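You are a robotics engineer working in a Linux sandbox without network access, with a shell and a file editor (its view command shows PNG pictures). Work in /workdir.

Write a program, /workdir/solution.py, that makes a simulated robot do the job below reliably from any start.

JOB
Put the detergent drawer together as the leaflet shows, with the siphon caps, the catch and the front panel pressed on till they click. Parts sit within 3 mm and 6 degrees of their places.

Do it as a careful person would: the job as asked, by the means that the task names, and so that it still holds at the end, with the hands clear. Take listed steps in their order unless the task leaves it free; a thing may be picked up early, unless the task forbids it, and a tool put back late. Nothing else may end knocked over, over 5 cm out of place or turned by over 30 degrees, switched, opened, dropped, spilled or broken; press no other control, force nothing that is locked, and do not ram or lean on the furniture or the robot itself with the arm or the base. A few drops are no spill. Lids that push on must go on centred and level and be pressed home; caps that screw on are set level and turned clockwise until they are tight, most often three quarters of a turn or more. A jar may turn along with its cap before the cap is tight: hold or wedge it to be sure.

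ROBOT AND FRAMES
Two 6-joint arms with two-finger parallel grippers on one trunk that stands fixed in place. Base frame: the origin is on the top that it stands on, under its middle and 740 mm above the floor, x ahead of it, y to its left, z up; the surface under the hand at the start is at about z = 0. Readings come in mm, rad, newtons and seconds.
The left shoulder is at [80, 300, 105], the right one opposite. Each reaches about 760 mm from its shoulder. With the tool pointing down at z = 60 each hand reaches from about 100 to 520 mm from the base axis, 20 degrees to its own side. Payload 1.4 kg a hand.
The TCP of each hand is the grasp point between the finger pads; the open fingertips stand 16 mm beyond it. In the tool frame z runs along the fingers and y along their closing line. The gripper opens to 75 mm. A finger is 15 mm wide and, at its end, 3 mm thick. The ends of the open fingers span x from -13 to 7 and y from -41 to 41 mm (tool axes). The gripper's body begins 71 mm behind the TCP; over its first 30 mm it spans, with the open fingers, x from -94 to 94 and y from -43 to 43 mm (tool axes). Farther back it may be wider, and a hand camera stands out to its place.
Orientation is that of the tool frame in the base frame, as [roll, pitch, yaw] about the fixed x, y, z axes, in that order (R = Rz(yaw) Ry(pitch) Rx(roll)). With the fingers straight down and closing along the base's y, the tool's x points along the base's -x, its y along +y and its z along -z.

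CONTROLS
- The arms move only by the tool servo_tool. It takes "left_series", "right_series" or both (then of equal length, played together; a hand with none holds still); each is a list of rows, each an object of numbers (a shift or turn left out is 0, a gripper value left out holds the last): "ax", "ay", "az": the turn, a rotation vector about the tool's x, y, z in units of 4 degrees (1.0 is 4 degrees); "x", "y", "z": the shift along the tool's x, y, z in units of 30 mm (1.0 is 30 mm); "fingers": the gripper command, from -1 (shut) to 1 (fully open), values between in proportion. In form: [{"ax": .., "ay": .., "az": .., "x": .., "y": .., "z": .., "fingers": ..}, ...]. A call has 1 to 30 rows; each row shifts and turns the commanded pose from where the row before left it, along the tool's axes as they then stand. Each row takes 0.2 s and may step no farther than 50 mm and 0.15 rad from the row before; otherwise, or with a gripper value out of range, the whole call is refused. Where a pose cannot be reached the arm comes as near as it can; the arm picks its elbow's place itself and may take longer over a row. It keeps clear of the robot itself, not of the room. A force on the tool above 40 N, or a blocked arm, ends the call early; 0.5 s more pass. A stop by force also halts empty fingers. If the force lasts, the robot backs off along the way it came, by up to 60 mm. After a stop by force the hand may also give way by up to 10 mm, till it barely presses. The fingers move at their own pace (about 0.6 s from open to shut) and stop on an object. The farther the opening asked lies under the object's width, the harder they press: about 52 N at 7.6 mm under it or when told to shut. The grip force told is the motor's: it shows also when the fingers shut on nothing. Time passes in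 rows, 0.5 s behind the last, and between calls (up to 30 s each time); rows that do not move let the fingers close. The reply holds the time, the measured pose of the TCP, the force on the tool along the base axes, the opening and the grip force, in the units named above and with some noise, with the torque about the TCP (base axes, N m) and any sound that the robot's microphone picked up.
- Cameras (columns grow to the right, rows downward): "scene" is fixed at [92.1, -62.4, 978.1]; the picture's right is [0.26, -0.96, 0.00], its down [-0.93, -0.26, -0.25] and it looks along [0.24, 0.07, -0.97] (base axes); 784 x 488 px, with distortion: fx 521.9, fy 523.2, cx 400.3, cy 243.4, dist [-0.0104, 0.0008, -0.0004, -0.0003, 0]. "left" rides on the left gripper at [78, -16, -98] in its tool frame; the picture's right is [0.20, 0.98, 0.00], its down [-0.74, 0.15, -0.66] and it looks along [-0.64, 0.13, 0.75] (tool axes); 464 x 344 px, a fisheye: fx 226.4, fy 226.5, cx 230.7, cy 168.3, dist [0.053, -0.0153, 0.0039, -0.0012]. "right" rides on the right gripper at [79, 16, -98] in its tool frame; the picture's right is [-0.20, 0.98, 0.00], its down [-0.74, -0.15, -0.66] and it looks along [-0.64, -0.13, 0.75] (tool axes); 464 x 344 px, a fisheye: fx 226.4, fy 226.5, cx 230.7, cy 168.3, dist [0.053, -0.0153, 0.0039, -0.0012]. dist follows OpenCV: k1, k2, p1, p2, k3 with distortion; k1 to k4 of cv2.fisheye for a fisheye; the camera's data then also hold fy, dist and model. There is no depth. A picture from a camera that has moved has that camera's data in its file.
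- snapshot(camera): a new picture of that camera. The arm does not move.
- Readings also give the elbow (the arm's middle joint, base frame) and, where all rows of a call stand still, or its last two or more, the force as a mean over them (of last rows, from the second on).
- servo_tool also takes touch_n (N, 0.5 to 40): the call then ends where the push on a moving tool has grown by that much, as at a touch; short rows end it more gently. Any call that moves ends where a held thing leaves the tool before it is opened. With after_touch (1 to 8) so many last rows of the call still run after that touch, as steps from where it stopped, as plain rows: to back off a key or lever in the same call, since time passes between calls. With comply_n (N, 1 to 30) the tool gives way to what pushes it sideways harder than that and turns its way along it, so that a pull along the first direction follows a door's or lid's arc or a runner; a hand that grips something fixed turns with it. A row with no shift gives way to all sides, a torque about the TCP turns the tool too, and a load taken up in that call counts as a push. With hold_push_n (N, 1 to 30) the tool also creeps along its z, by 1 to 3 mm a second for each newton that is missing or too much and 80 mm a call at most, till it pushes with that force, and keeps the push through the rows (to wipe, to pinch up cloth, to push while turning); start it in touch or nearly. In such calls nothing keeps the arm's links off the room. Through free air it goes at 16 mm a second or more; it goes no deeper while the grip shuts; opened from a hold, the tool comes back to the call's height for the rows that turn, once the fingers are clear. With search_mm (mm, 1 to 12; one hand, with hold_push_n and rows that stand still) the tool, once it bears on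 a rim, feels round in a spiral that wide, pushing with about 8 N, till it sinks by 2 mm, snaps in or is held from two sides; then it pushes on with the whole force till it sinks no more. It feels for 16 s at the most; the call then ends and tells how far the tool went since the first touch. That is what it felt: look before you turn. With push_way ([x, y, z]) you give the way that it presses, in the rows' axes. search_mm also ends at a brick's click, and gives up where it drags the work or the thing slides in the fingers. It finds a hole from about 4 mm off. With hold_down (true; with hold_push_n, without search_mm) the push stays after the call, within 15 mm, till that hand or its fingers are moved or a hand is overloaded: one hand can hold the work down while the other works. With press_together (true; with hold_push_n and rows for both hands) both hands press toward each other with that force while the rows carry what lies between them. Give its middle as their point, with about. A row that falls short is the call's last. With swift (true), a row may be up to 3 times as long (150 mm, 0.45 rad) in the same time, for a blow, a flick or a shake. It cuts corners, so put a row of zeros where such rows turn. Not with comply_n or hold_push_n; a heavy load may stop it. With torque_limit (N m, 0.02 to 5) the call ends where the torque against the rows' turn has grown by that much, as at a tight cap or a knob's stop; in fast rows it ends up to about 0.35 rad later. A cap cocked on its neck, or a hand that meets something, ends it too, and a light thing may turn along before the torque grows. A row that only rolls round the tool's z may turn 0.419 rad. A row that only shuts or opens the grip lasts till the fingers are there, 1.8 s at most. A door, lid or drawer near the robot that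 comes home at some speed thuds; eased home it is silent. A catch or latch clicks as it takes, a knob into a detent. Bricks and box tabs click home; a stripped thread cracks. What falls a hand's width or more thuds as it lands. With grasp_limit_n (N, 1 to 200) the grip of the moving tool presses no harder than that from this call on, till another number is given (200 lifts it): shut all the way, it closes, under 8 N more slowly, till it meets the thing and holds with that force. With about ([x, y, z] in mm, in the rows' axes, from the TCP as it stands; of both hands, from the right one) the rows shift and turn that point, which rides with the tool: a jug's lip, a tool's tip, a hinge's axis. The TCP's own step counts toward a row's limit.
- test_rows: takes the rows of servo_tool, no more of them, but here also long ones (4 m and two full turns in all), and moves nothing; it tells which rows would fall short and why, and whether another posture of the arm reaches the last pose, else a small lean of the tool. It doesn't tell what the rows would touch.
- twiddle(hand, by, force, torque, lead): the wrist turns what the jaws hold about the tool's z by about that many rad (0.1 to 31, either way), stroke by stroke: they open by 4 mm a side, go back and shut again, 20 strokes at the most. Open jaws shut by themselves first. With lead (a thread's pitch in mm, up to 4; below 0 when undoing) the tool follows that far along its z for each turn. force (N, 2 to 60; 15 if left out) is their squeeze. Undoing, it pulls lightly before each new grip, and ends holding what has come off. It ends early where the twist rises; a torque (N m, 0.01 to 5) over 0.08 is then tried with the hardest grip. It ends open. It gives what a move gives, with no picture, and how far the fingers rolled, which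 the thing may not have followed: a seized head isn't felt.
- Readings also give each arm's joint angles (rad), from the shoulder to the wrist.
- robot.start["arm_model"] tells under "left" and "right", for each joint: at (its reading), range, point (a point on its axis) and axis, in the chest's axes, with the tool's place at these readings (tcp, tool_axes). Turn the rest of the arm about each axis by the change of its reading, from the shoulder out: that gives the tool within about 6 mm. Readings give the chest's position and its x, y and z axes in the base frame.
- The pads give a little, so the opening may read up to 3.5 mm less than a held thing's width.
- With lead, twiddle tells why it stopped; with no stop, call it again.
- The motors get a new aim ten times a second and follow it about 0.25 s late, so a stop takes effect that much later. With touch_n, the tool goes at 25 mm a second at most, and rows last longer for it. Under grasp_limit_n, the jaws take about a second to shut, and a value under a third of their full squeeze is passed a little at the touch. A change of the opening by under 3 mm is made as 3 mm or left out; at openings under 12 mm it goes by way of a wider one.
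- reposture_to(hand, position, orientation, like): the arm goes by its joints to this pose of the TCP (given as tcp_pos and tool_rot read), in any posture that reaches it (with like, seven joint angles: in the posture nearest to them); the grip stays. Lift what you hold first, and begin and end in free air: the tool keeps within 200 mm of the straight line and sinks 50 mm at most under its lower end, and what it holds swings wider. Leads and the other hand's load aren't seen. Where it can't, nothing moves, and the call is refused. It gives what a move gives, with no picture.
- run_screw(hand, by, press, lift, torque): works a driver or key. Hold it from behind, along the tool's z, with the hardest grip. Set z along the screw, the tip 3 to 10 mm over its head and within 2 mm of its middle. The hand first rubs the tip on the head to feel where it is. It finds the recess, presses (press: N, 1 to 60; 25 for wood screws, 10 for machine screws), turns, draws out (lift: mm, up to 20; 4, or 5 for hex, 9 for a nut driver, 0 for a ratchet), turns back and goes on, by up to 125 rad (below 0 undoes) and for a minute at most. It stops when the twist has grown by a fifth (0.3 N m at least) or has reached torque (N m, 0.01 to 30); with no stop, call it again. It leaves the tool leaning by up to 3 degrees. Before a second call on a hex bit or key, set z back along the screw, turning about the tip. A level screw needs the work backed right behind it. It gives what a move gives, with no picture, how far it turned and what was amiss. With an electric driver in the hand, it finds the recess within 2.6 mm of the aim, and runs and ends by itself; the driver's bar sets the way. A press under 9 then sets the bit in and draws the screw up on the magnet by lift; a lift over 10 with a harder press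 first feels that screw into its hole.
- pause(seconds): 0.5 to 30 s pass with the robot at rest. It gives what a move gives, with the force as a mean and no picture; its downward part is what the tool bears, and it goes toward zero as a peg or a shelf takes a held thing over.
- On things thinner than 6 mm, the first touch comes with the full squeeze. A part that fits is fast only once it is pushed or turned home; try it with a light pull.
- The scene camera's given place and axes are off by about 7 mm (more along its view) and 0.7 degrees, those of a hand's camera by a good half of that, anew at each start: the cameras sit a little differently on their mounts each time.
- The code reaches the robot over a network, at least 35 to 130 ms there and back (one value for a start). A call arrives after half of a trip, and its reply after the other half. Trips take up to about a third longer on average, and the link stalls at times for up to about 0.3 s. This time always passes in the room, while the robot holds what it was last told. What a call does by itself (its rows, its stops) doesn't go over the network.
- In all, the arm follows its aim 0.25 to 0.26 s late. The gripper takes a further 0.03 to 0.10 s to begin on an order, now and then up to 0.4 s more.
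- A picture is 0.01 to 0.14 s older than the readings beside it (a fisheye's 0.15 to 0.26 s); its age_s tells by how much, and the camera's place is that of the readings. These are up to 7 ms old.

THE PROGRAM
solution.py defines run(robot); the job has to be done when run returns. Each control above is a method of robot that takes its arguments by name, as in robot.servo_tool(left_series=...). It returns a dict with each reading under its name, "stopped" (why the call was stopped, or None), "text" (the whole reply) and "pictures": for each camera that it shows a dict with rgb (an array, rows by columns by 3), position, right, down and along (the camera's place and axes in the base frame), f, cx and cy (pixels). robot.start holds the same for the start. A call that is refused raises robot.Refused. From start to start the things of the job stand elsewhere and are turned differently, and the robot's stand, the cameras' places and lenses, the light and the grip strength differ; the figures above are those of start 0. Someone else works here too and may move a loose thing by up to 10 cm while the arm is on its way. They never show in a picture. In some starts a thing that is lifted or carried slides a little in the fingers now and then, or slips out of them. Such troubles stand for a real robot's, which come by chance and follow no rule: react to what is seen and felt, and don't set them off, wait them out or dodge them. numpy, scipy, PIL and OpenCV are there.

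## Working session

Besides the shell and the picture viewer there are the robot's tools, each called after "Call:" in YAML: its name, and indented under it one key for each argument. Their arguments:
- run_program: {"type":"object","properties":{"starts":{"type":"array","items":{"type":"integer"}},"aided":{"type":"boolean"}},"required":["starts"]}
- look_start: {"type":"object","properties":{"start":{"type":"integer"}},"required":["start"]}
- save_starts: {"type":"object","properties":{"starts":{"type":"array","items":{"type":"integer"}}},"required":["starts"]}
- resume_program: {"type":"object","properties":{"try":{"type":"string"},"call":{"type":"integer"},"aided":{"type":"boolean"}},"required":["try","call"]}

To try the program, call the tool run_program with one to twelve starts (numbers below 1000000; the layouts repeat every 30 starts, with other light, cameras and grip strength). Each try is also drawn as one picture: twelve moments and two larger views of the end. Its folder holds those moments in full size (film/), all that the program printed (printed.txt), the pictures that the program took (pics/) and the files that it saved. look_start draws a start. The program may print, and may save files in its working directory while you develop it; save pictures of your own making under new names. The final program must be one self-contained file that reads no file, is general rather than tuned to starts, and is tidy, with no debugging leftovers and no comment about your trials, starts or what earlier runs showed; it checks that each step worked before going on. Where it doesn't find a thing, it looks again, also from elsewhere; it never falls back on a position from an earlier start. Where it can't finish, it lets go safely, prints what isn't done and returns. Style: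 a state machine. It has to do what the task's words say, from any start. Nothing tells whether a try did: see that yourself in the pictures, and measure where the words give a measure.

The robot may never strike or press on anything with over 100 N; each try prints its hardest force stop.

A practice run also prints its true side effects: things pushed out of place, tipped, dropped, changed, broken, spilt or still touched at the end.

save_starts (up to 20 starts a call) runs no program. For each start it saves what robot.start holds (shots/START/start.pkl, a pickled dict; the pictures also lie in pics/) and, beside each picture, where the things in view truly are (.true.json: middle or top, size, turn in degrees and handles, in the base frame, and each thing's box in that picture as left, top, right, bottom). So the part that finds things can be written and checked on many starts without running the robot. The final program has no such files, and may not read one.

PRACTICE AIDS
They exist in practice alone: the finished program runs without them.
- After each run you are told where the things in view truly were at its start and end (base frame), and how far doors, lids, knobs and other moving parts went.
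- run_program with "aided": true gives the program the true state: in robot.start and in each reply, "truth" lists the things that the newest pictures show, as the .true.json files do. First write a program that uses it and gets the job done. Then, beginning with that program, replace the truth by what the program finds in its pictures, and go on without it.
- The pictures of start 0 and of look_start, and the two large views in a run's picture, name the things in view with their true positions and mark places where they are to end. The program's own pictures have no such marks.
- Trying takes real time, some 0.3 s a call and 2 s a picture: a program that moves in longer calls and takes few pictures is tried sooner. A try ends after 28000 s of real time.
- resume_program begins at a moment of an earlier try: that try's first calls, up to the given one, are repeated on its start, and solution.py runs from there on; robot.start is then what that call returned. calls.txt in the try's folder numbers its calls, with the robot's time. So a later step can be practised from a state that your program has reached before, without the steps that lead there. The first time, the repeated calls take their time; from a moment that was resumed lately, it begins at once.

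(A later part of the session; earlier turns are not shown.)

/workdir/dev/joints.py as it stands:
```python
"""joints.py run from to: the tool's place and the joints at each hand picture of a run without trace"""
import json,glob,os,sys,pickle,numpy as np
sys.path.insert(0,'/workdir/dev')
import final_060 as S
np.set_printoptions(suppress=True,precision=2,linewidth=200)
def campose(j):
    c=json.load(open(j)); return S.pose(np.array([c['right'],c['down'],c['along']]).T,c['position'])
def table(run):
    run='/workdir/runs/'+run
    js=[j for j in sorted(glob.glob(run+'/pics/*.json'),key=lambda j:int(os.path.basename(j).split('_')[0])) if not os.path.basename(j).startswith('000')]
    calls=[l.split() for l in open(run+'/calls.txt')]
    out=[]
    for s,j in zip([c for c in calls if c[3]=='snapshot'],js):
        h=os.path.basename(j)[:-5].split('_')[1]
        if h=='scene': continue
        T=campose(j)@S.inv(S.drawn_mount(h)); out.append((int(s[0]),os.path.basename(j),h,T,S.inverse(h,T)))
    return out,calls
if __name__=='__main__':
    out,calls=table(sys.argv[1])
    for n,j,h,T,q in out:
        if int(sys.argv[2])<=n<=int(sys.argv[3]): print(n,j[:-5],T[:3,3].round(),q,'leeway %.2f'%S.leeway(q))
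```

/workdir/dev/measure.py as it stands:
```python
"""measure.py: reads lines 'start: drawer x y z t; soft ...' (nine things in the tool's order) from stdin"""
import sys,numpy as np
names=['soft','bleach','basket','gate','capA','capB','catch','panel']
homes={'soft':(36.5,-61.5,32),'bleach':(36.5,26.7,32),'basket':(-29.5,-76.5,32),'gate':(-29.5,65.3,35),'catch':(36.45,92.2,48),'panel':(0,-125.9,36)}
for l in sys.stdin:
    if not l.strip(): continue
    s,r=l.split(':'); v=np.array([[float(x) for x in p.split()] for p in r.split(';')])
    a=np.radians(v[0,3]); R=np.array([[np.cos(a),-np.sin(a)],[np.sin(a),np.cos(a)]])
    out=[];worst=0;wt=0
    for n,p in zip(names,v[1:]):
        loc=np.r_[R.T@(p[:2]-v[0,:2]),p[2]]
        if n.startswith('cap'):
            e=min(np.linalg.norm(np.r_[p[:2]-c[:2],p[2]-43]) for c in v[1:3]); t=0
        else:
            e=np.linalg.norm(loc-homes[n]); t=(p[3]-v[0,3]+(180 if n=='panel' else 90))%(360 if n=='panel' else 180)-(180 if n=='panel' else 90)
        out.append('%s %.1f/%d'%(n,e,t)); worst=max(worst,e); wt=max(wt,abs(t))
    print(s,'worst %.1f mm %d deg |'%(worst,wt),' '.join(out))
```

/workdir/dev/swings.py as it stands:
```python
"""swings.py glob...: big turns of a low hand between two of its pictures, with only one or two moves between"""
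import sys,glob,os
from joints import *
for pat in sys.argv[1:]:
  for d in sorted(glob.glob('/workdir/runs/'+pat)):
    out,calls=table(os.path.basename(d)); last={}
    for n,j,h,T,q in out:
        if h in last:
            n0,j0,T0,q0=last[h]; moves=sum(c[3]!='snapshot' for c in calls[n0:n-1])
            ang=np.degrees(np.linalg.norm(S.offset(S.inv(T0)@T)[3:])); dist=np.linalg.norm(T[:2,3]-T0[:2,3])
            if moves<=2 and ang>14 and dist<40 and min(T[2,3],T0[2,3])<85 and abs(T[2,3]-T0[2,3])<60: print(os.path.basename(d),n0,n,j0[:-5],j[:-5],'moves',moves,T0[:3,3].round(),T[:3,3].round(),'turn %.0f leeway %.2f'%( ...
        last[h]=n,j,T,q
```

View /workdir/view/a.png

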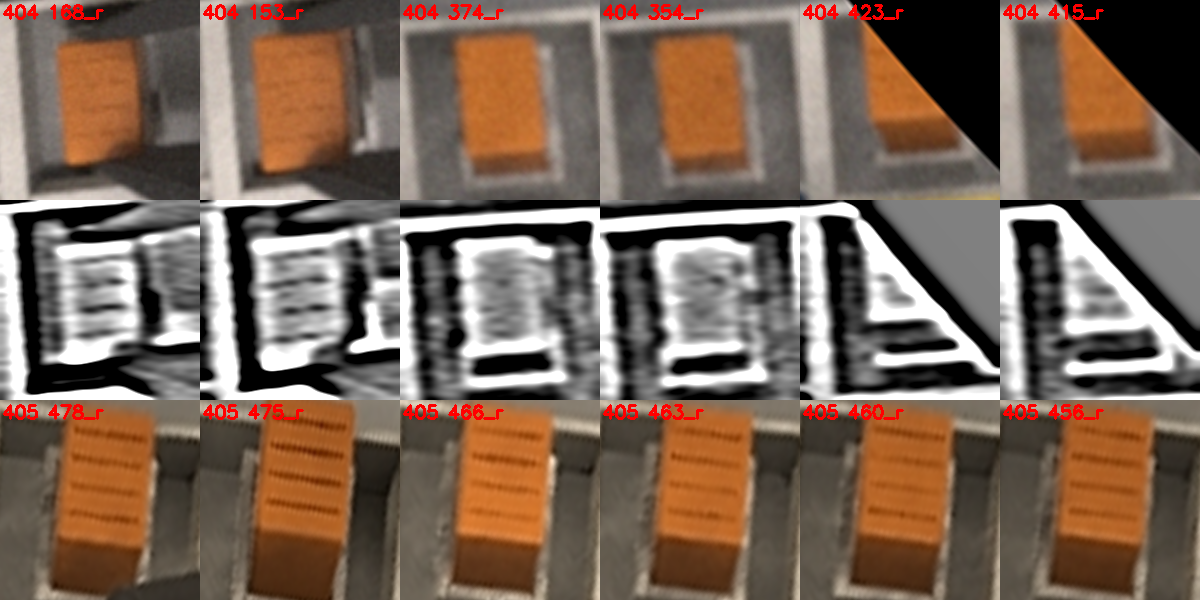

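Call:
run_program:
  starts: [409,410,411,412,413,414,415,416,417,418,419,420]

```text
start 409: the program ran to its end; ended at 672 s after 363 calls; force stops 0; side effects: none; picture: runs/069_start409/film.png
truly, at the start (base frame, mm): detergent drawer middle [361.0, 28.0, 23.0], turned -101.0 degrees; softener cup middle [221.0, -270.0, 28.0], turned -147.0 degrees; bleach cup middle [524.0, 202.0, 28.0], turned -137.0 degrees; tablet basket middle [372.0, 207.0, 28.0], turned -60.0 degrees; liquid gate middle [398.0, -310.0, 37.0], turned -90.0 degrees; siphon cap middle [162.0, -173.0, 34.0], turned -97.0 degrees; siphon cap middle [463.0, -230.0, 14.0], turned 94.0 degrees; release catch middle [333.0, -152.0, 14.0], turned -123.0 degrees; drawer front panel middle [219.0, 224.0, 36.0], turned -77.0 degrees; detergent drawer leaflet middle [702.0, 2.0, 133.0], turned -91.0 degrees
truly, at the end (base frame, mm): detergent drawer middle [368.0, 26.0, 23.0], turned -101.0 degrees; softener cup middle [300.0, 1.0, 32.0], turned 79.0 degrees; bleach cup middle [388.0, -15.0, 32.0], turned -101.0 degrees; tablet basket middle [298.0, 70.0, 32.0], turned -101.0 degrees; liquid gate middle [437.0, 43.0, 35.0], turned 79.0 degrees; siphon cap middle [388.0, -15.0, 43.0], turned 104.0 degrees; siphon cap middle [300.0, 1.0, 43.0], turned 81.0 degrees; release catch middle [451.0, -27.0, 48.0], turned -101.0 degrees; drawer front panel middle [244.0, 49.0, 36.0], turned -101.0 degrees

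start 410: the program ran to its end; ended at 690 s after 376 calls; force stops 0; side effects: none; picture: runs/069_start410/film.png
truly, at the start (base frame, mm): detergent drawer middle [328.0, 93.0, 23.0], turned -66.0 degrees; softener cup middle [579.0, -204.0, 28.0], turned 14.0 degrees; bleach cup middle [523.0, 253.0, 28.0], turned 37.0 degrees; tablet basket middle [411.0, 438.0, 28.0], turned 103.0 degrees; liquid gate middle [398.0, -210.0, 37.0], turned -90.0 degrees; siphon cap middle [295.0, -172.0, 34.0], turned -119.0 degrees; siphon cap middle [343.0, -74.0, 34.0], turned -85.0 degrees; release catch middle [508.0, -14.0, 10.0], turned -152.0 degrees; drawer front panel middle [346.0, 279.0, 15.0], turned 3.0 degrees; detergent drawer leaflet middle [695.0, 182.0, 133.0], turned -96.0 degrees
truly, at the end (base frame, mm): detergent drawer middle [331.0, 96.0, 23.0], turned -65.0 degrees; softener cup middle [291.0, 37.0, 32.0], turned 115.0 degrees; bleach cup middle [371.0, 74.0, 32.0], turned -65.0 degrees; tablet basket middle [249.0, 91.0, 32.0], turned 115.0 degrees; liquid gate middle [378.0, 150.0, 35.0], turned -65.0 degrees; siphon cap middle [291.0, 37.0, 43.0], turned -84.0 degrees; siphon cap middle [371.0, 74.0, 43.0], turned -61.0 degrees; release catch middle [430.0, 102.0, 48.0], turned -65.0 degrees; drawer front panel middle [217.0, 44.0, 36.0], turned -65.0 degrees

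start 411: the program ran to its end; ended at 746 s after 417 calls; force stops 0; side effects: none; picture: runs/069_start411/film.png
truly, at the start (base frame, mm): detergent drawer middle [326.0, -11.0, 23.0], turned -94.0 degrees; softener cup middle [183.0, -337.0, 28.0], turned 96.0 degrees; bleach cup middle [552.0, -164.0, 28.0], turned -77.0 degrees; tablet basket middle [511.0, 28.0, 28.0], turned -163.0 degrees; liquid gate middle [398.0, -310.0, 37.0], turned -90.0 degrees; siphon cap middle [302.0, -204.0, 14.0], turned 86.0 degrees; siphon cap middle [462.0, -214.0, 34.0], turned -64.0 degrees; release catch middle [355.0, -129.0, 10.0], turned -147.0 degrees; drawer front panel middle [276.0, 206.0, 15.0], turned -90.0 degrees; detergent drawer leaflet middle [710.0, 9.0, 133.0], turned -88.0 degrees
truly, at the end (base frame, mm): detergent drawer middle [330.0, -12.0, 23.0], turned -93.0 degrees; softener cup middle [268.0, -46.0, 32.0], turned -93.0 degrees; bleach cup middle [355.0, -49.0, 32.0], turned -93.0 degrees; tablet basket middle [255.0, 21.0, 32.0], turned -93.0 degrees; liquid gate middle [397.0, 15.0, 35.0], turned 87.0 degrees; siphon cap middle [355.0, -49.0, 43.0], turned 147.0 degrees; siphon cap middle [268.0, -46.0, 43.0], turned -166.0 degrees; release catch middle [420.0, -53.0, 48.0], turned -92.0 degrees; drawer front panel middle [205.0, -6.0, 36.0], turned -93.0 degrees

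start 412: the program ran to its end; ended at 740 s after 392 calls; force stops 0; side effects: none; picture: runs/069_start412/film.png
truly, at the start (base frame, mm): detergent drawer middle [298.0, 53.0, 23.0], turned -116.0 degrees; softener cup middle [218.0, -147.0, 28.0], turned -1.0 degrees; bleach cup middle [273.0, 287.0, 28.0], turned -96.0 degrees; tablet basket middle [291.0, 452.0, 28.0], turned -161.0 degrees; liquid gate middle [398.0, -260.0, 37.0], turned -90.0 degrees; siphon cap middle [326.0, -212.0, 14.0], turned -49.0 degrees; siphon cap middle [438.0, -152.0, 34.0], turned -86.0 degrees; release catch middle [303.0, -134.0, 10.0], turned 40.0 degrees; drawer front panel middle [369.0, 271.0, 36.0], turned -107.0 degrees; detergent drawer leaflet middle [605.0, 75.0, 133.0], turned -95.0 degrees
truly, at the end (base frame, mm): detergent drawer middle [304.0, 50.0, 23.0], turned -116.0 degrees; softener cup middle [234.0, 44.0, 32.0], turned 64.0 degrees; bleach cup middle [313.0, 6.0, 32.0], turned 64.0 degrees; tablet basket middle [248.0, 110.0, 32.0], turned -116.0 degrees; liquid gate middle [376.0, 48.0, 35.0], turned -116.0 degrees; siphon cap middle [234.0, 44.0, 43.0], turned -58.0 degrees; siphon cap middle [313.0, 6.0, 43.0], turned 175.0 degrees; release catch middle [371.0, -23.0, 48.0], turned 64.0 degrees; drawer front panel middle [191.0, 105.0, 36.0], turned -116.0 degrees

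start 413: the program ran to its end; ended at 606 s after 333 calls; force stops 0; side effects: none; picture: runs/069_start413/film.png
truly, at the start (base frame, mm): detergent drawer middle [347.0, 10.0, 23.0], turned -62.0 degrees; softener cup middle [547.0, -257.0, 28.0], turned 106.0 degrees; bleach cup middle [459.0, 240.0, 28.0], turned -151.0 degrees; tablet basket middle [109.0, 165.0, 28.0], turned 156.0 degrees; liquid gate middle [398.0, -310.0, 37.0], turned -90.0 degrees; siphon cap middle [231.0, -171.0, 14.0], turned 35.0 degrees; siphon cap middle [462.0, -230.0, 34.0], turned -90.0 degrees; release catch middle [470.0, -145.0, 14.0], turned -63.0 degrees; drawer front panel middle [313.0, 256.0, 36.0], turned -85.0 degrees; detergent drawer leaflet middle [633.0, 20.0, 133.0], turned -95.0 degrees
truly, at the end (base frame, mm): detergent drawer middle [348.0, 12.0, 23.0], turned -61.0 degrees; softener cup middle [312.0, -50.0, 32.0], turned -61.0 degrees; bleach cup middle [388.0, -7.0, 32.0], turned 119.0 degrees; tablet basket middle [266.0, 0.0, 32.0], turned 119.0 degrees; liquid gate middle [390.0, 70.0, 35.0], turned 119.0 degrees; siphon cap middle [312.0, -50.0, 43.0], turned -101.0 degrees; siphon cap middle [388.0, -7.0, 43.0], turned -74.0 degrees; release catch middle [446.0, 25.0, 48.0], turned -58.0 degrees; drawer front panel middle [239.0, -50.0, 36.0], turned -61.0 degrees

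start 414: the program ran to its end; ended at 700 s after 374 calls; force stops 0; side effects: none; picture: runs/069_start414/film.png
truly, at the start (base frame, mm): detergent drawer middle [308.0, -7.0, 23.0], turned -85.0 degrees; softener cup middle [192.0, -214.0, 28.0], turned 11.0 degrees; bleach cup middle [542.0, 180.0, 28.0], turned -18.0 degrees; tablet basket middle [398.0, 329.0, 28.0], turned -175.0 degrees; liquid gate middle [398.0, -310.0, 37.0], turned -90.0 degrees; siphon cap middle [255.0, -332.0, 14.0], turned -150.0 degrees; siphon cap middle [495.0, -163.0, 34.0], turned -90.0 degrees; release catch middle [265.0, -165.0, 14.0], turned -77.0 degrees; drawer front panel middle [365.0, 193.0, 15.0], turned -170.0 degrees; detergent drawer leaflet middle [704.0, -52.0, 133.0], turned -89.0 degrees
truly, at the end (base frame, mm): detergent drawer middle [314.0, -11.0, 23.0], turned -85.0 degrees; softener cup middle [256.0, -53.0, 32.0], turned 95.0 degrees; bleach cup middle [344.0, -45.0, 32.0], turned -85.0 degrees; tablet basket middle [235.0, 10.0, 32.0], turned -85.0 degrees; liquid gate middle [376.0, 24.0, 35.0], turned -85.0 degrees; siphon cap middle [344.0, -45.0, 43.0], turned -57.0 degrees; siphon cap middle [256.0, -53.0, 43.0], turned -64.0 degrees; release catch middle [409.0, -39.0, 48.0], turned -85.0 degrees; drawer front panel middle [189.0, -23.0, 36.0], turned -85.0 degrees
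halted: right arm: stopped in row 10 (right hand): the held thing left the tool; the commanded pose is now the measured one
halted: right arm: stopped in row 9 (right hand): the held thing left the tool; the commanded pose is now the measured one

start 415: the program ran to its end; ended at 647 s after 363 calls; force stops 0; side effects: none; picture: runs/069_start415/film.png
truly, at the start (base frame, mm): detergent drawer middle [352.0, -15.0, 23.0], turned -90.0 degrees; softener cup middle [182.0, -195.0, 28.0], turned -122.0 degrees; bleach cup middle [401.0, 247.0, 28.0], turned 40.0 degrees; tablet basket middle [490.0, 123.0, 28.0], turned -66.0 degrees; liquid gate middle [398.0, -310.0, 37.0], turned -90.0 degrees; siphon cap middle [290.0, -192.0, 34.0], turned -69.0 degrees; siphon cap middle [534.0, -119.0, 34.0], turned -86.0 degrees; release catch middle [423.0, -145.0, 10.0], turned -116.0 degrees; drawer front panel middle [230.0, 155.0, 15.0], turned -31.0 degrees; detergent drawer leaflet middle [686.0, -7.0, 133.0], turned -90.0 degrees
truly, at the end (base frame, mm): detergent drawer middle [356.0, -18.0, 23.0], turned -90.0 degrees; softener cup middle [295.0, -54.0, 32.0], turned -90.0 degrees; bleach cup middle [384.0, -54.0, 32.0], turned 90.0 degrees; tablet basket middle [280.0, 11.0, 32.0], turned -90.0 degrees; liquid gate middle [422.0, 12.0, 35.0], turned -90.0 degrees; siphon cap middle [384.0, -54.0, 43.0], turned 177.0 degrees; siphon cap middle [295.0, -54.0, 43.0], turned -70.0 degrees; release catch middle [449.0, -54.0, 48.0], turned -90.0 degrees; drawer front panel middle [231.0, -18.0, 36.0], turned -90.0 degrees

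start 416: the program ran to its end; ended at 767 s after 432 calls; force stops 0; side effects: none; picture: runs/069_start416/film.png
truly, at the start (base frame, mm): detergent drawer middle [247.0, 81.0, 23.0], turned -89.0 degrees; softener cup middle [254.0, -50.0, 28.0], turned 120.0 degrees; bleach cup middle [243.0, 465.0, 28.0], turned -148.0 degrees; tablet basket middle [482.0, 272.0, 28.0], turned 149.0 degrees; liquid gate middle [348.0, -210.0, 37.0], turned -90.0 degrees; siphon cap middle [255.0, -168.0, 14.0], turned -37.0 degrees; siphon cap middle [482.0, -18.0, 14.0], turned 69.0 degrees; release catch middle [352.0, -74.0, 14.0], turned -103.0 degrees; drawer front panel middle [335.0, 287.0, 15.0], turned 32.0 degrees; detergent drawer leaflet middle [642.0, 179.0, 133.0], turned -93.0 degrees
truly, at the end (base frame, mm): detergent drawer middle [250.0, 85.0, 23.0], turned -89.0 degrees; softener cup middle [188.0, 48.0, 32.0], turned -89.0 degrees; bleach cup middle [276.0, 50.0, 32.0], turned 91.0 degrees; tablet basket middle [173.0, 114.0, 32.0], turned 91.0 degrees; liquid gate middle [314.0, 116.0, 35.0], turned -89.0 degrees; siphon cap middle [188.0, 48.0, 43.0], turned -89.0 degrees; siphon cap middle [276.0, 50.0, 43.0], turned 79.0 degrees; release catch middle [342.0, 50.0, 48.0], turned -88.0 degrees; drawer front panel middle [124.0, 83.0, 36.0], turned -89.0 degrees

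start 417: the program ran to its end; ended at 752 s after 430 calls; force stops 0; side effects: none; picture: runs/069_start417/film.png
truly, at the start (base frame, mm): detergent drawer middle [360.0, 0.0, 23.0], turned -90.0 degrees; softener cup middle [182.0, -138.0, 28.0], turned -100.0 degrees; bleach cup middle [463.0, 207.0, 28.0], turned 106.0 degrees; tablet basket middle [564.0, 325.0, 28.0], turned -90.0 degrees; liquid gate middle [398.0, -310.0, 37.0], turned -90.0 degrees; siphon cap middle [276.0, -193.0, 34.0], turned -100.0 degrees; siphon cap middle [360.0, -235.0, 14.0], turned -174.0 degrees; release catch middle [371.0, -125.0, 10.0], turned -90.0 degrees; drawer front panel middle [286.0, 171.0, 15.0], turned -14.0 degrees; detergent drawer leaflet middle [617.0, -96.0, 133.0], turned -93.0 degrees
truly, at the end (base frame, mm): detergent drawer middle [368.0, -1.0, 23.0], turned -89.0 degrees; softener cup middle [307.0, -37.0, 32.0], turned -89.0 degrees; bleach cup middle [395.0, -36.0, 32.0], turned 91.0 degrees; tablet basket middle [291.0, 28.0, 32.0], turned -89.0 degrees; liquid gate middle [433.0, 30.0, 35.0], turned -89.0 degrees; siphon cap middle [307.0, -37.0, 43.0], turned -72.0 degrees; siphon cap middle [395.0, -36.0, 43.0], turned 140.0 degrees; release catch middle [460.0, -36.0, 48.0], turned -88.0 degrees; drawer front panel middle [242.0, -2.0, 36.0], turned -89.0 degrees

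start 418: the program ran to its end; ended at 714 s after 376 calls; force stops 0; side effects: none; picture: runs/069_start418/film.png
truly, at the start (base frame, mm): detergent drawer middle [369.0, 101.0, 23.0], turned -89.0 degrees; softener cup middle [204.0, -209.0, 28.0], turned 126.0 degrees; bleach cup middle [490.0, -39.0, 28.0], turned -122.0 degrees; tablet basket middle [350.0, 423.0, 28.0], turned 80.0 degrees; liquid gate middle [398.0, -210.0, 37.0], turned -90.0 degrees; siphon cap middle [323.0, -72.0, 34.0], turned -114.0 degrees; siphon cap middle [527.0, -138.0, 14.0], turned -88.0 degrees; release catch middle [402.0, -66.0, 14.0], turned -74.0 degrees; drawer front panel middle [225.0, 272.0, 15.0], turned -1.0 degrees; detergent drawer leaflet middle [709.0, 30.0, 133.0], turned -89.0 degrees
truly, at the end (base frame, mm): detergent drawer middle [371.0, 101.0, 23.0], turned -90.0 degrees; softener cup middle [311.0, 65.0, 32.0], turned -90.0 degrees; bleach cup middle [398.0, 65.0, 32.0], turned -90.0 degrees; tablet basket middle [295.0, 131.0, 32.0], turned -89.0 degrees; liquid gate middle [436.0, 132.0, 35.0], turned -90.0 degrees; siphon cap middle [311.0, 65.0, 43.0], turned -100.0 degrees; siphon cap middle [398.0, 65.0, 43.0], turned 116.0 degrees; release catch middle [463.0, 66.0, 48.0], turned -90.0 degrees; drawer front panel middle [246.0, 101.0, 36.0], turned -90.0 degrees

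start 419: the program ran to its end; ended at 712 s after 411 calls; force stops 0; side effects: none; picture: runs/069_start419/film.png
truly, at the start (base frame, mm): detergent drawer middle [353.0, -11.0, 23.0], turned -88.0 degrees; softener cup middle [164.0, -338.0, 28.0], turned 90.0 degrees; bleach cup middle [253.0, 266.0, 28.0], turned -123.0 degrees; tablet basket middle [363.0, 248.0, 28.0], turned -125.0 degrees; liquid gate middle [398.0, -310.0, 37.0], turned -90.0 degrees; siphon cap middle [198.0, -240.0, 34.0], turned -114.0 degrees; siphon cap middle [464.0, -161.0, 34.0], turned -65.0 degrees; release catch middle [372.0, -180.0, 14.0], turned -73.0 degrees; drawer front panel middle [269.0, 121.0, 15.0], turned 4.0 degrees; detergent drawer leaflet middle [619.0, -76.0, 133.0], turned -84.0 degrees
truly, at the end (base frame, mm): detergent drawer middle [360.0, -15.0, 23.0], turned -88.0 degrees; softener cup middle [300.0, -53.0, 32.0], turned -88.0 degrees; bleach cup middle [388.0, -50.0, 32.0], turned 92.0 degrees; tablet basket middle [283.0, 12.0, 32.0], turned -88.0 degrees; liquid gate middle [425.0, 18.0, 35.0], turned 92.0 degrees; siphon cap middle [388.0, -50.0, 43.0], turned -82.0 degrees; siphon cap middle [300.0, -53.0, 43.0], turned -47.0 degrees; release catch middle [454.0, -48.0, 48.0], turned 92.0 degrees; drawer front panel middle [235.0, -19.0, 36.0], turned -88.0 degrees

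start 420: the program ran to its end; ended at 689 s after 391 calls; force stops 0; side effects: none; picture: runs/069_start420/film.png
truly, at the start (base frame, mm): detergent drawer middle [278.0, 41.0, 23.0], turned -73.0 degrees; softener cup middle [57.0, -114.0, 28.0], turned -145.0 degrees; bleach cup middle [472.0, -24.0, 28.0], turned -19.0 degrees; tablet basket middle [310.0, 374.0, 28.0], turned 64.0 degrees; liquid gate middle [348.0, -260.0, 37.0], turned -90.0 degrees; siphon cap middle [241.0, -213.0, 34.0], turned -108.0 degrees; siphon cap middle [347.0, -171.0, 14.0], turned -56.0 degrees; release catch middle [316.0, -101.0, 14.0], turned -91.0 degrees; drawer front panel middle [234.0, 243.0, 15.0], turned 159.0 degrees; detergent drawer leaflet middle [654.0, 38.0, 133.0], turned -93.0 degrees
truly, at the end (base frame, mm): detergent drawer middle [280.0, 48.0, 23.0], turned -73.0 degrees; softener cup middle [231.0, -4.0, 32.0], turned -73.0 degrees; bleach cup middle [317.0, 21.0, 32.0], turned 107.0 degrees; tablet basket middle [198.0, 55.0, 32.0], turned -73.0 degrees; liquid gate middle [334.0, 95.0, 35.0], turned -73.0 degrees; siphon cap middle [231.0, -4.0, 43.0], turned 53.0 degrees; siphon cap middle [317.0, 21.0, 43.0], turned -151.0 degrees; release catch middle [379.0, 40.0, 48.0], turned -74.0 degrees; drawer front panel middle [160.0, 12.0, 36.0], turned -73.0 degrees
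halted: left arm: it fell short
```

```bash
cd /workdir; python3 dev/measure.py <<E
405(catch-not-listed): 320 157 23 -96; 255 129 32 84; 342 119 32 83; 247 195 32 84; 388 179 35 -96; 255 129 43 0; 342 119 43 0; 408 111 48 -96; 195 171 36 -96
409: 368 26 23 -101; 300 1 32 79; 388 -15 32 -101; 298 70 32 -101; 437 43 35 79; 388 -15 43 0; 300 1 43 0; 451 -27 48 -101; 244 49 36 -101
410: 331 96 23 -65; 291 37 32 115; 371 74 32 -65; 249 91 32 115; 378 150 35 -65; 291 37 43 0; 371 74 43 0; 430 102 48 -65; 217 44 36 -65
411: 330 -12 23 -93; 268 -46 32 -93; 355 -49 32 -93; 255 21 32 -93; 397 15 35 87; 355 -49 43 0; 268 -46 43 0; 420 -53 48 -92; 205 -6 36 -93
412: 304 50 23 -116; 234 44 32 64; 313 6 32 64; 248 110 32 -116; 376 48 35 -116; 234 44 43 0; 313 6 43 0; 371 -23 48 64; 191 105 36 -116
413: 348 12 23 -61; 312 -50 32 -61; 388 -7 32 119; 266 0 32 119; 390 70 35 119; 312 -50 43 0; 388 -7 43 0; 446 25 48 -58; 239 -50 36 -61
414: 314 -11 23 -85; 256 -53 32 95; 344 -45 32 -85; 235 10 32 -85; 376 24 35 -85; 344 -45 43 0; 256 -53 43 0; 409 -39 48 -85; 189 -23 36 -85
415: 356 -18 23 -90; 295 -54 32 -90; 384 -54 32 90; 280 11 32 -90; 422 12 35 -90; 384 -54 43 0; 295 -54 43 0; 449 -54 48 -90; 231 -18 36 -90
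416: 250 85 23 -89; 188 48 32 -89; 276 50 32 91; 173 114 32 91; 314 116 35 -89; 188 48 43 0; 276 50 43 0; 342 50 48 -88; 124 83 36 -89
417: 368 -1 23 -89; 307 -37 32 -89; 395 -36 32 91; 291 28 32 -89; 433 30 35 -89; 307 -37 43 0; 395 -36 43 0; 460 -36 48 -88; 242 -2 36 -89
418: 371 101 23 -90; 311 65 32 -90; 398 65 32 -90; 295 131 32 -89; 436 132 35 -90; 311 65 43 0; 398 65 43 0; 463 66 48 -90; 246 101 36 -90
419: 360 -15 23 -88; 300 -53 32 -88; 388 -50 32 92; 283 12 32 -88; 425 18 35 92; 388 -50 43 0; 300 -53 43 0; 454 -48 48 92; 235 -19 36 -88
420: 280 48 23 -73; 231 -4 32 -73; 317 21 32 107; 198 55 32 -73; 334 95 35 -73; 231 -4 43 0; 317 21 43 0; 379 40 48 -74; 160 12 36 -73
E
cd dev; python3 swings.py '069_*'; python3 catchend.py 069 '409 451 -27; 410 430 102; 411 420 -53; 412 371 -23; 413 446 25; 414 409 -39; 415 449 -54; 416 342 50; 417 460 -36; 418 463 66; 419 454 -48; 420 379 40'; cd ..; cat runs/068_*/printed.txt runs/069_*/printed.txt | cut -c1-100; cmp solution.py dev/final_068.py && cmp solution.py runs/069_start420/solution.py && echo same; grep -nE "open\(|pickle|truth|import " solution.py
```

```text
405(catch-not-listed) worst 1.9 mm 1 deg | soft 1.9/0 bleach 1.3/-1 basket 0.7/0 gate 0.5/0 capA 0.0/0 capB 0.0/0 catch 0.2/0 panel 0.9/0
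409 worst 1.1 mm 0 deg | soft 1.1/0 bleach 0.8/0 basket 0.7/0 gate 0.9/0 capA 0.0/0 capB 0.0/0 catch 0.7/0 panel 1.1/0
410 worst 1.2 mm 0 deg | soft 0.3/0 bleach 0.4/0 basket 0.6/0 gate 0.4/0 capA 0.0/0 capB 0.0/0 catch 0.1/0 panel 1.2/0
411 worst 1.5 mm 1 deg | soft 1.5/0 bleach 0.9/0 basket 0.5/0 gate 1.0/0 capA 0.0/0 capB 0.0/0 catch 0.3/1 panel 0.9/0
412 worst 1.3 mm 0 deg | soft 1.3/0 bleach 1.1/0 basket 0.2/0 gate 0.4/0 capA 0.0/0 capB 0.0/0 catch 0.2/0 panel 0.2/0
413 worst 1.5 mm 3 deg | soft 0.3/0 bleach 1.0/0 basket 1.1/0 gate 1.0/0 capA 0.0/0 capB 0.0/0 catch 0.4/3 panel 1.5/0
414 worst 1.7 mm 0 deg | soft 0.3/0 bleach 0.2/0 basket 1.7/0 gate 0.5/0 capA 0.0/0 capB 0.0/0 catch 0.3/0 panel 1.1/0
415 worst 1.4 mm 0 deg | soft 0.7/0 bleach 1.4/0 basket 0.7/0 gate 0.9/0 capA 0.0/0 capB 0.0/0 catch 0.9/0 panel 0.9/0
416 worst 1.7 mm 1 deg | soft 1.3/0 bleach 1.7/0 basket 0.8/0 gate 0.9/0 capA 0.0/0 capB 0.0/0 catch 0.8/1 panel 0.2/0
417 worst 1.6 mm 1 deg | soft 1.6/0 bleach 1.1/0 basket 0.8/0 gate 0.4/0 capA 0.0/0 capB 0.0/0 catch 0.8/1 panel 1.2/0
418 worst 1.6 mm 1 deg | soft 1.6/0 bleach 0.6/0 basket 0.7/1 gate 1.5/0 capA 0.0/0 capB 0.0/0 catch 1.5/0 panel 0.9/0
419 worst 1.5 mm 0 deg | soft 0.7/0 bleach 0.5/0 basket 0.5/0 gate 1.5/0 capA 0.0/0 capB 0.0/0 catch 0.6/0 panel 0.9/0
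420 worst 1.2 mm 1 deg | soft 1.2/0 bleach 0.8/0 basket 1.2/0 gate 0.4/0 capA 0.0/0 capB 0.0/0 catch 0.2/-1 panel 0.9/0
halted: left arm: stopped in row 8 (left hand): the held thing left the tool; the commanded pose is 
halted: left arm: stopped in row 1 (left hand): the held thing left the tool; the commanded pose is 
halted: left arm: stopped in row 9 (left hand): the held thing left the tool; the commanded pose is 
halted: right arm: stopped in row 10 (right hand): the held thing left the tool; the commanded pose 
halted: right arm: stopped in row 9 (right hand): the held thing left the tool; the commanded pose i
halted: left arm: it fell short
same
1:import contextlib
2:import functools
3:import itertools
4:import re
6:import cv2
7:import numpy as np
8:from scipy.spatial import ConvexHull, cKDTree
9:from scipy.spatial.transform import Rotation
```

View /workdir/view/a.png

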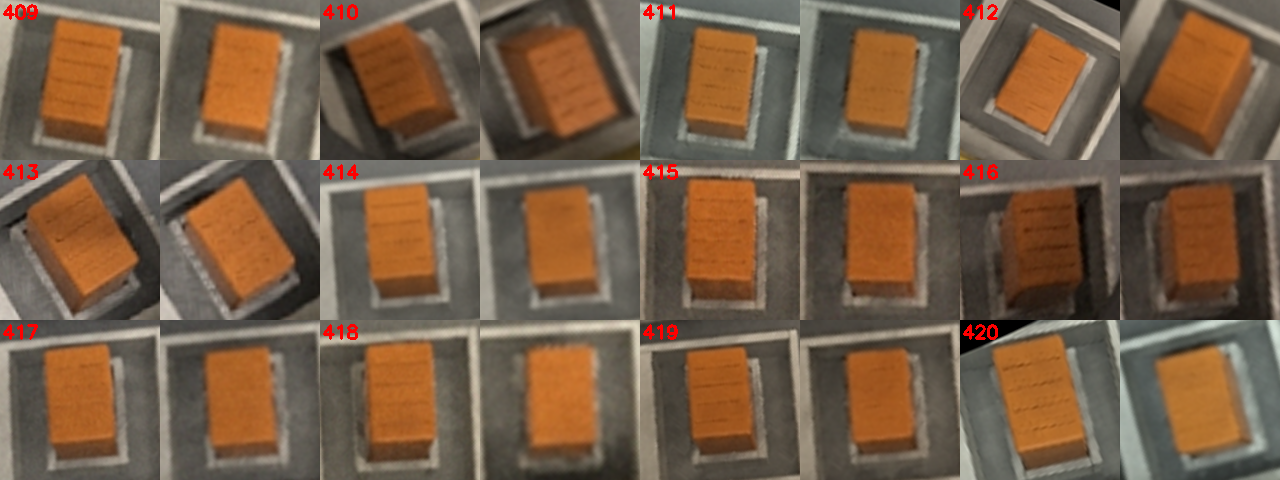

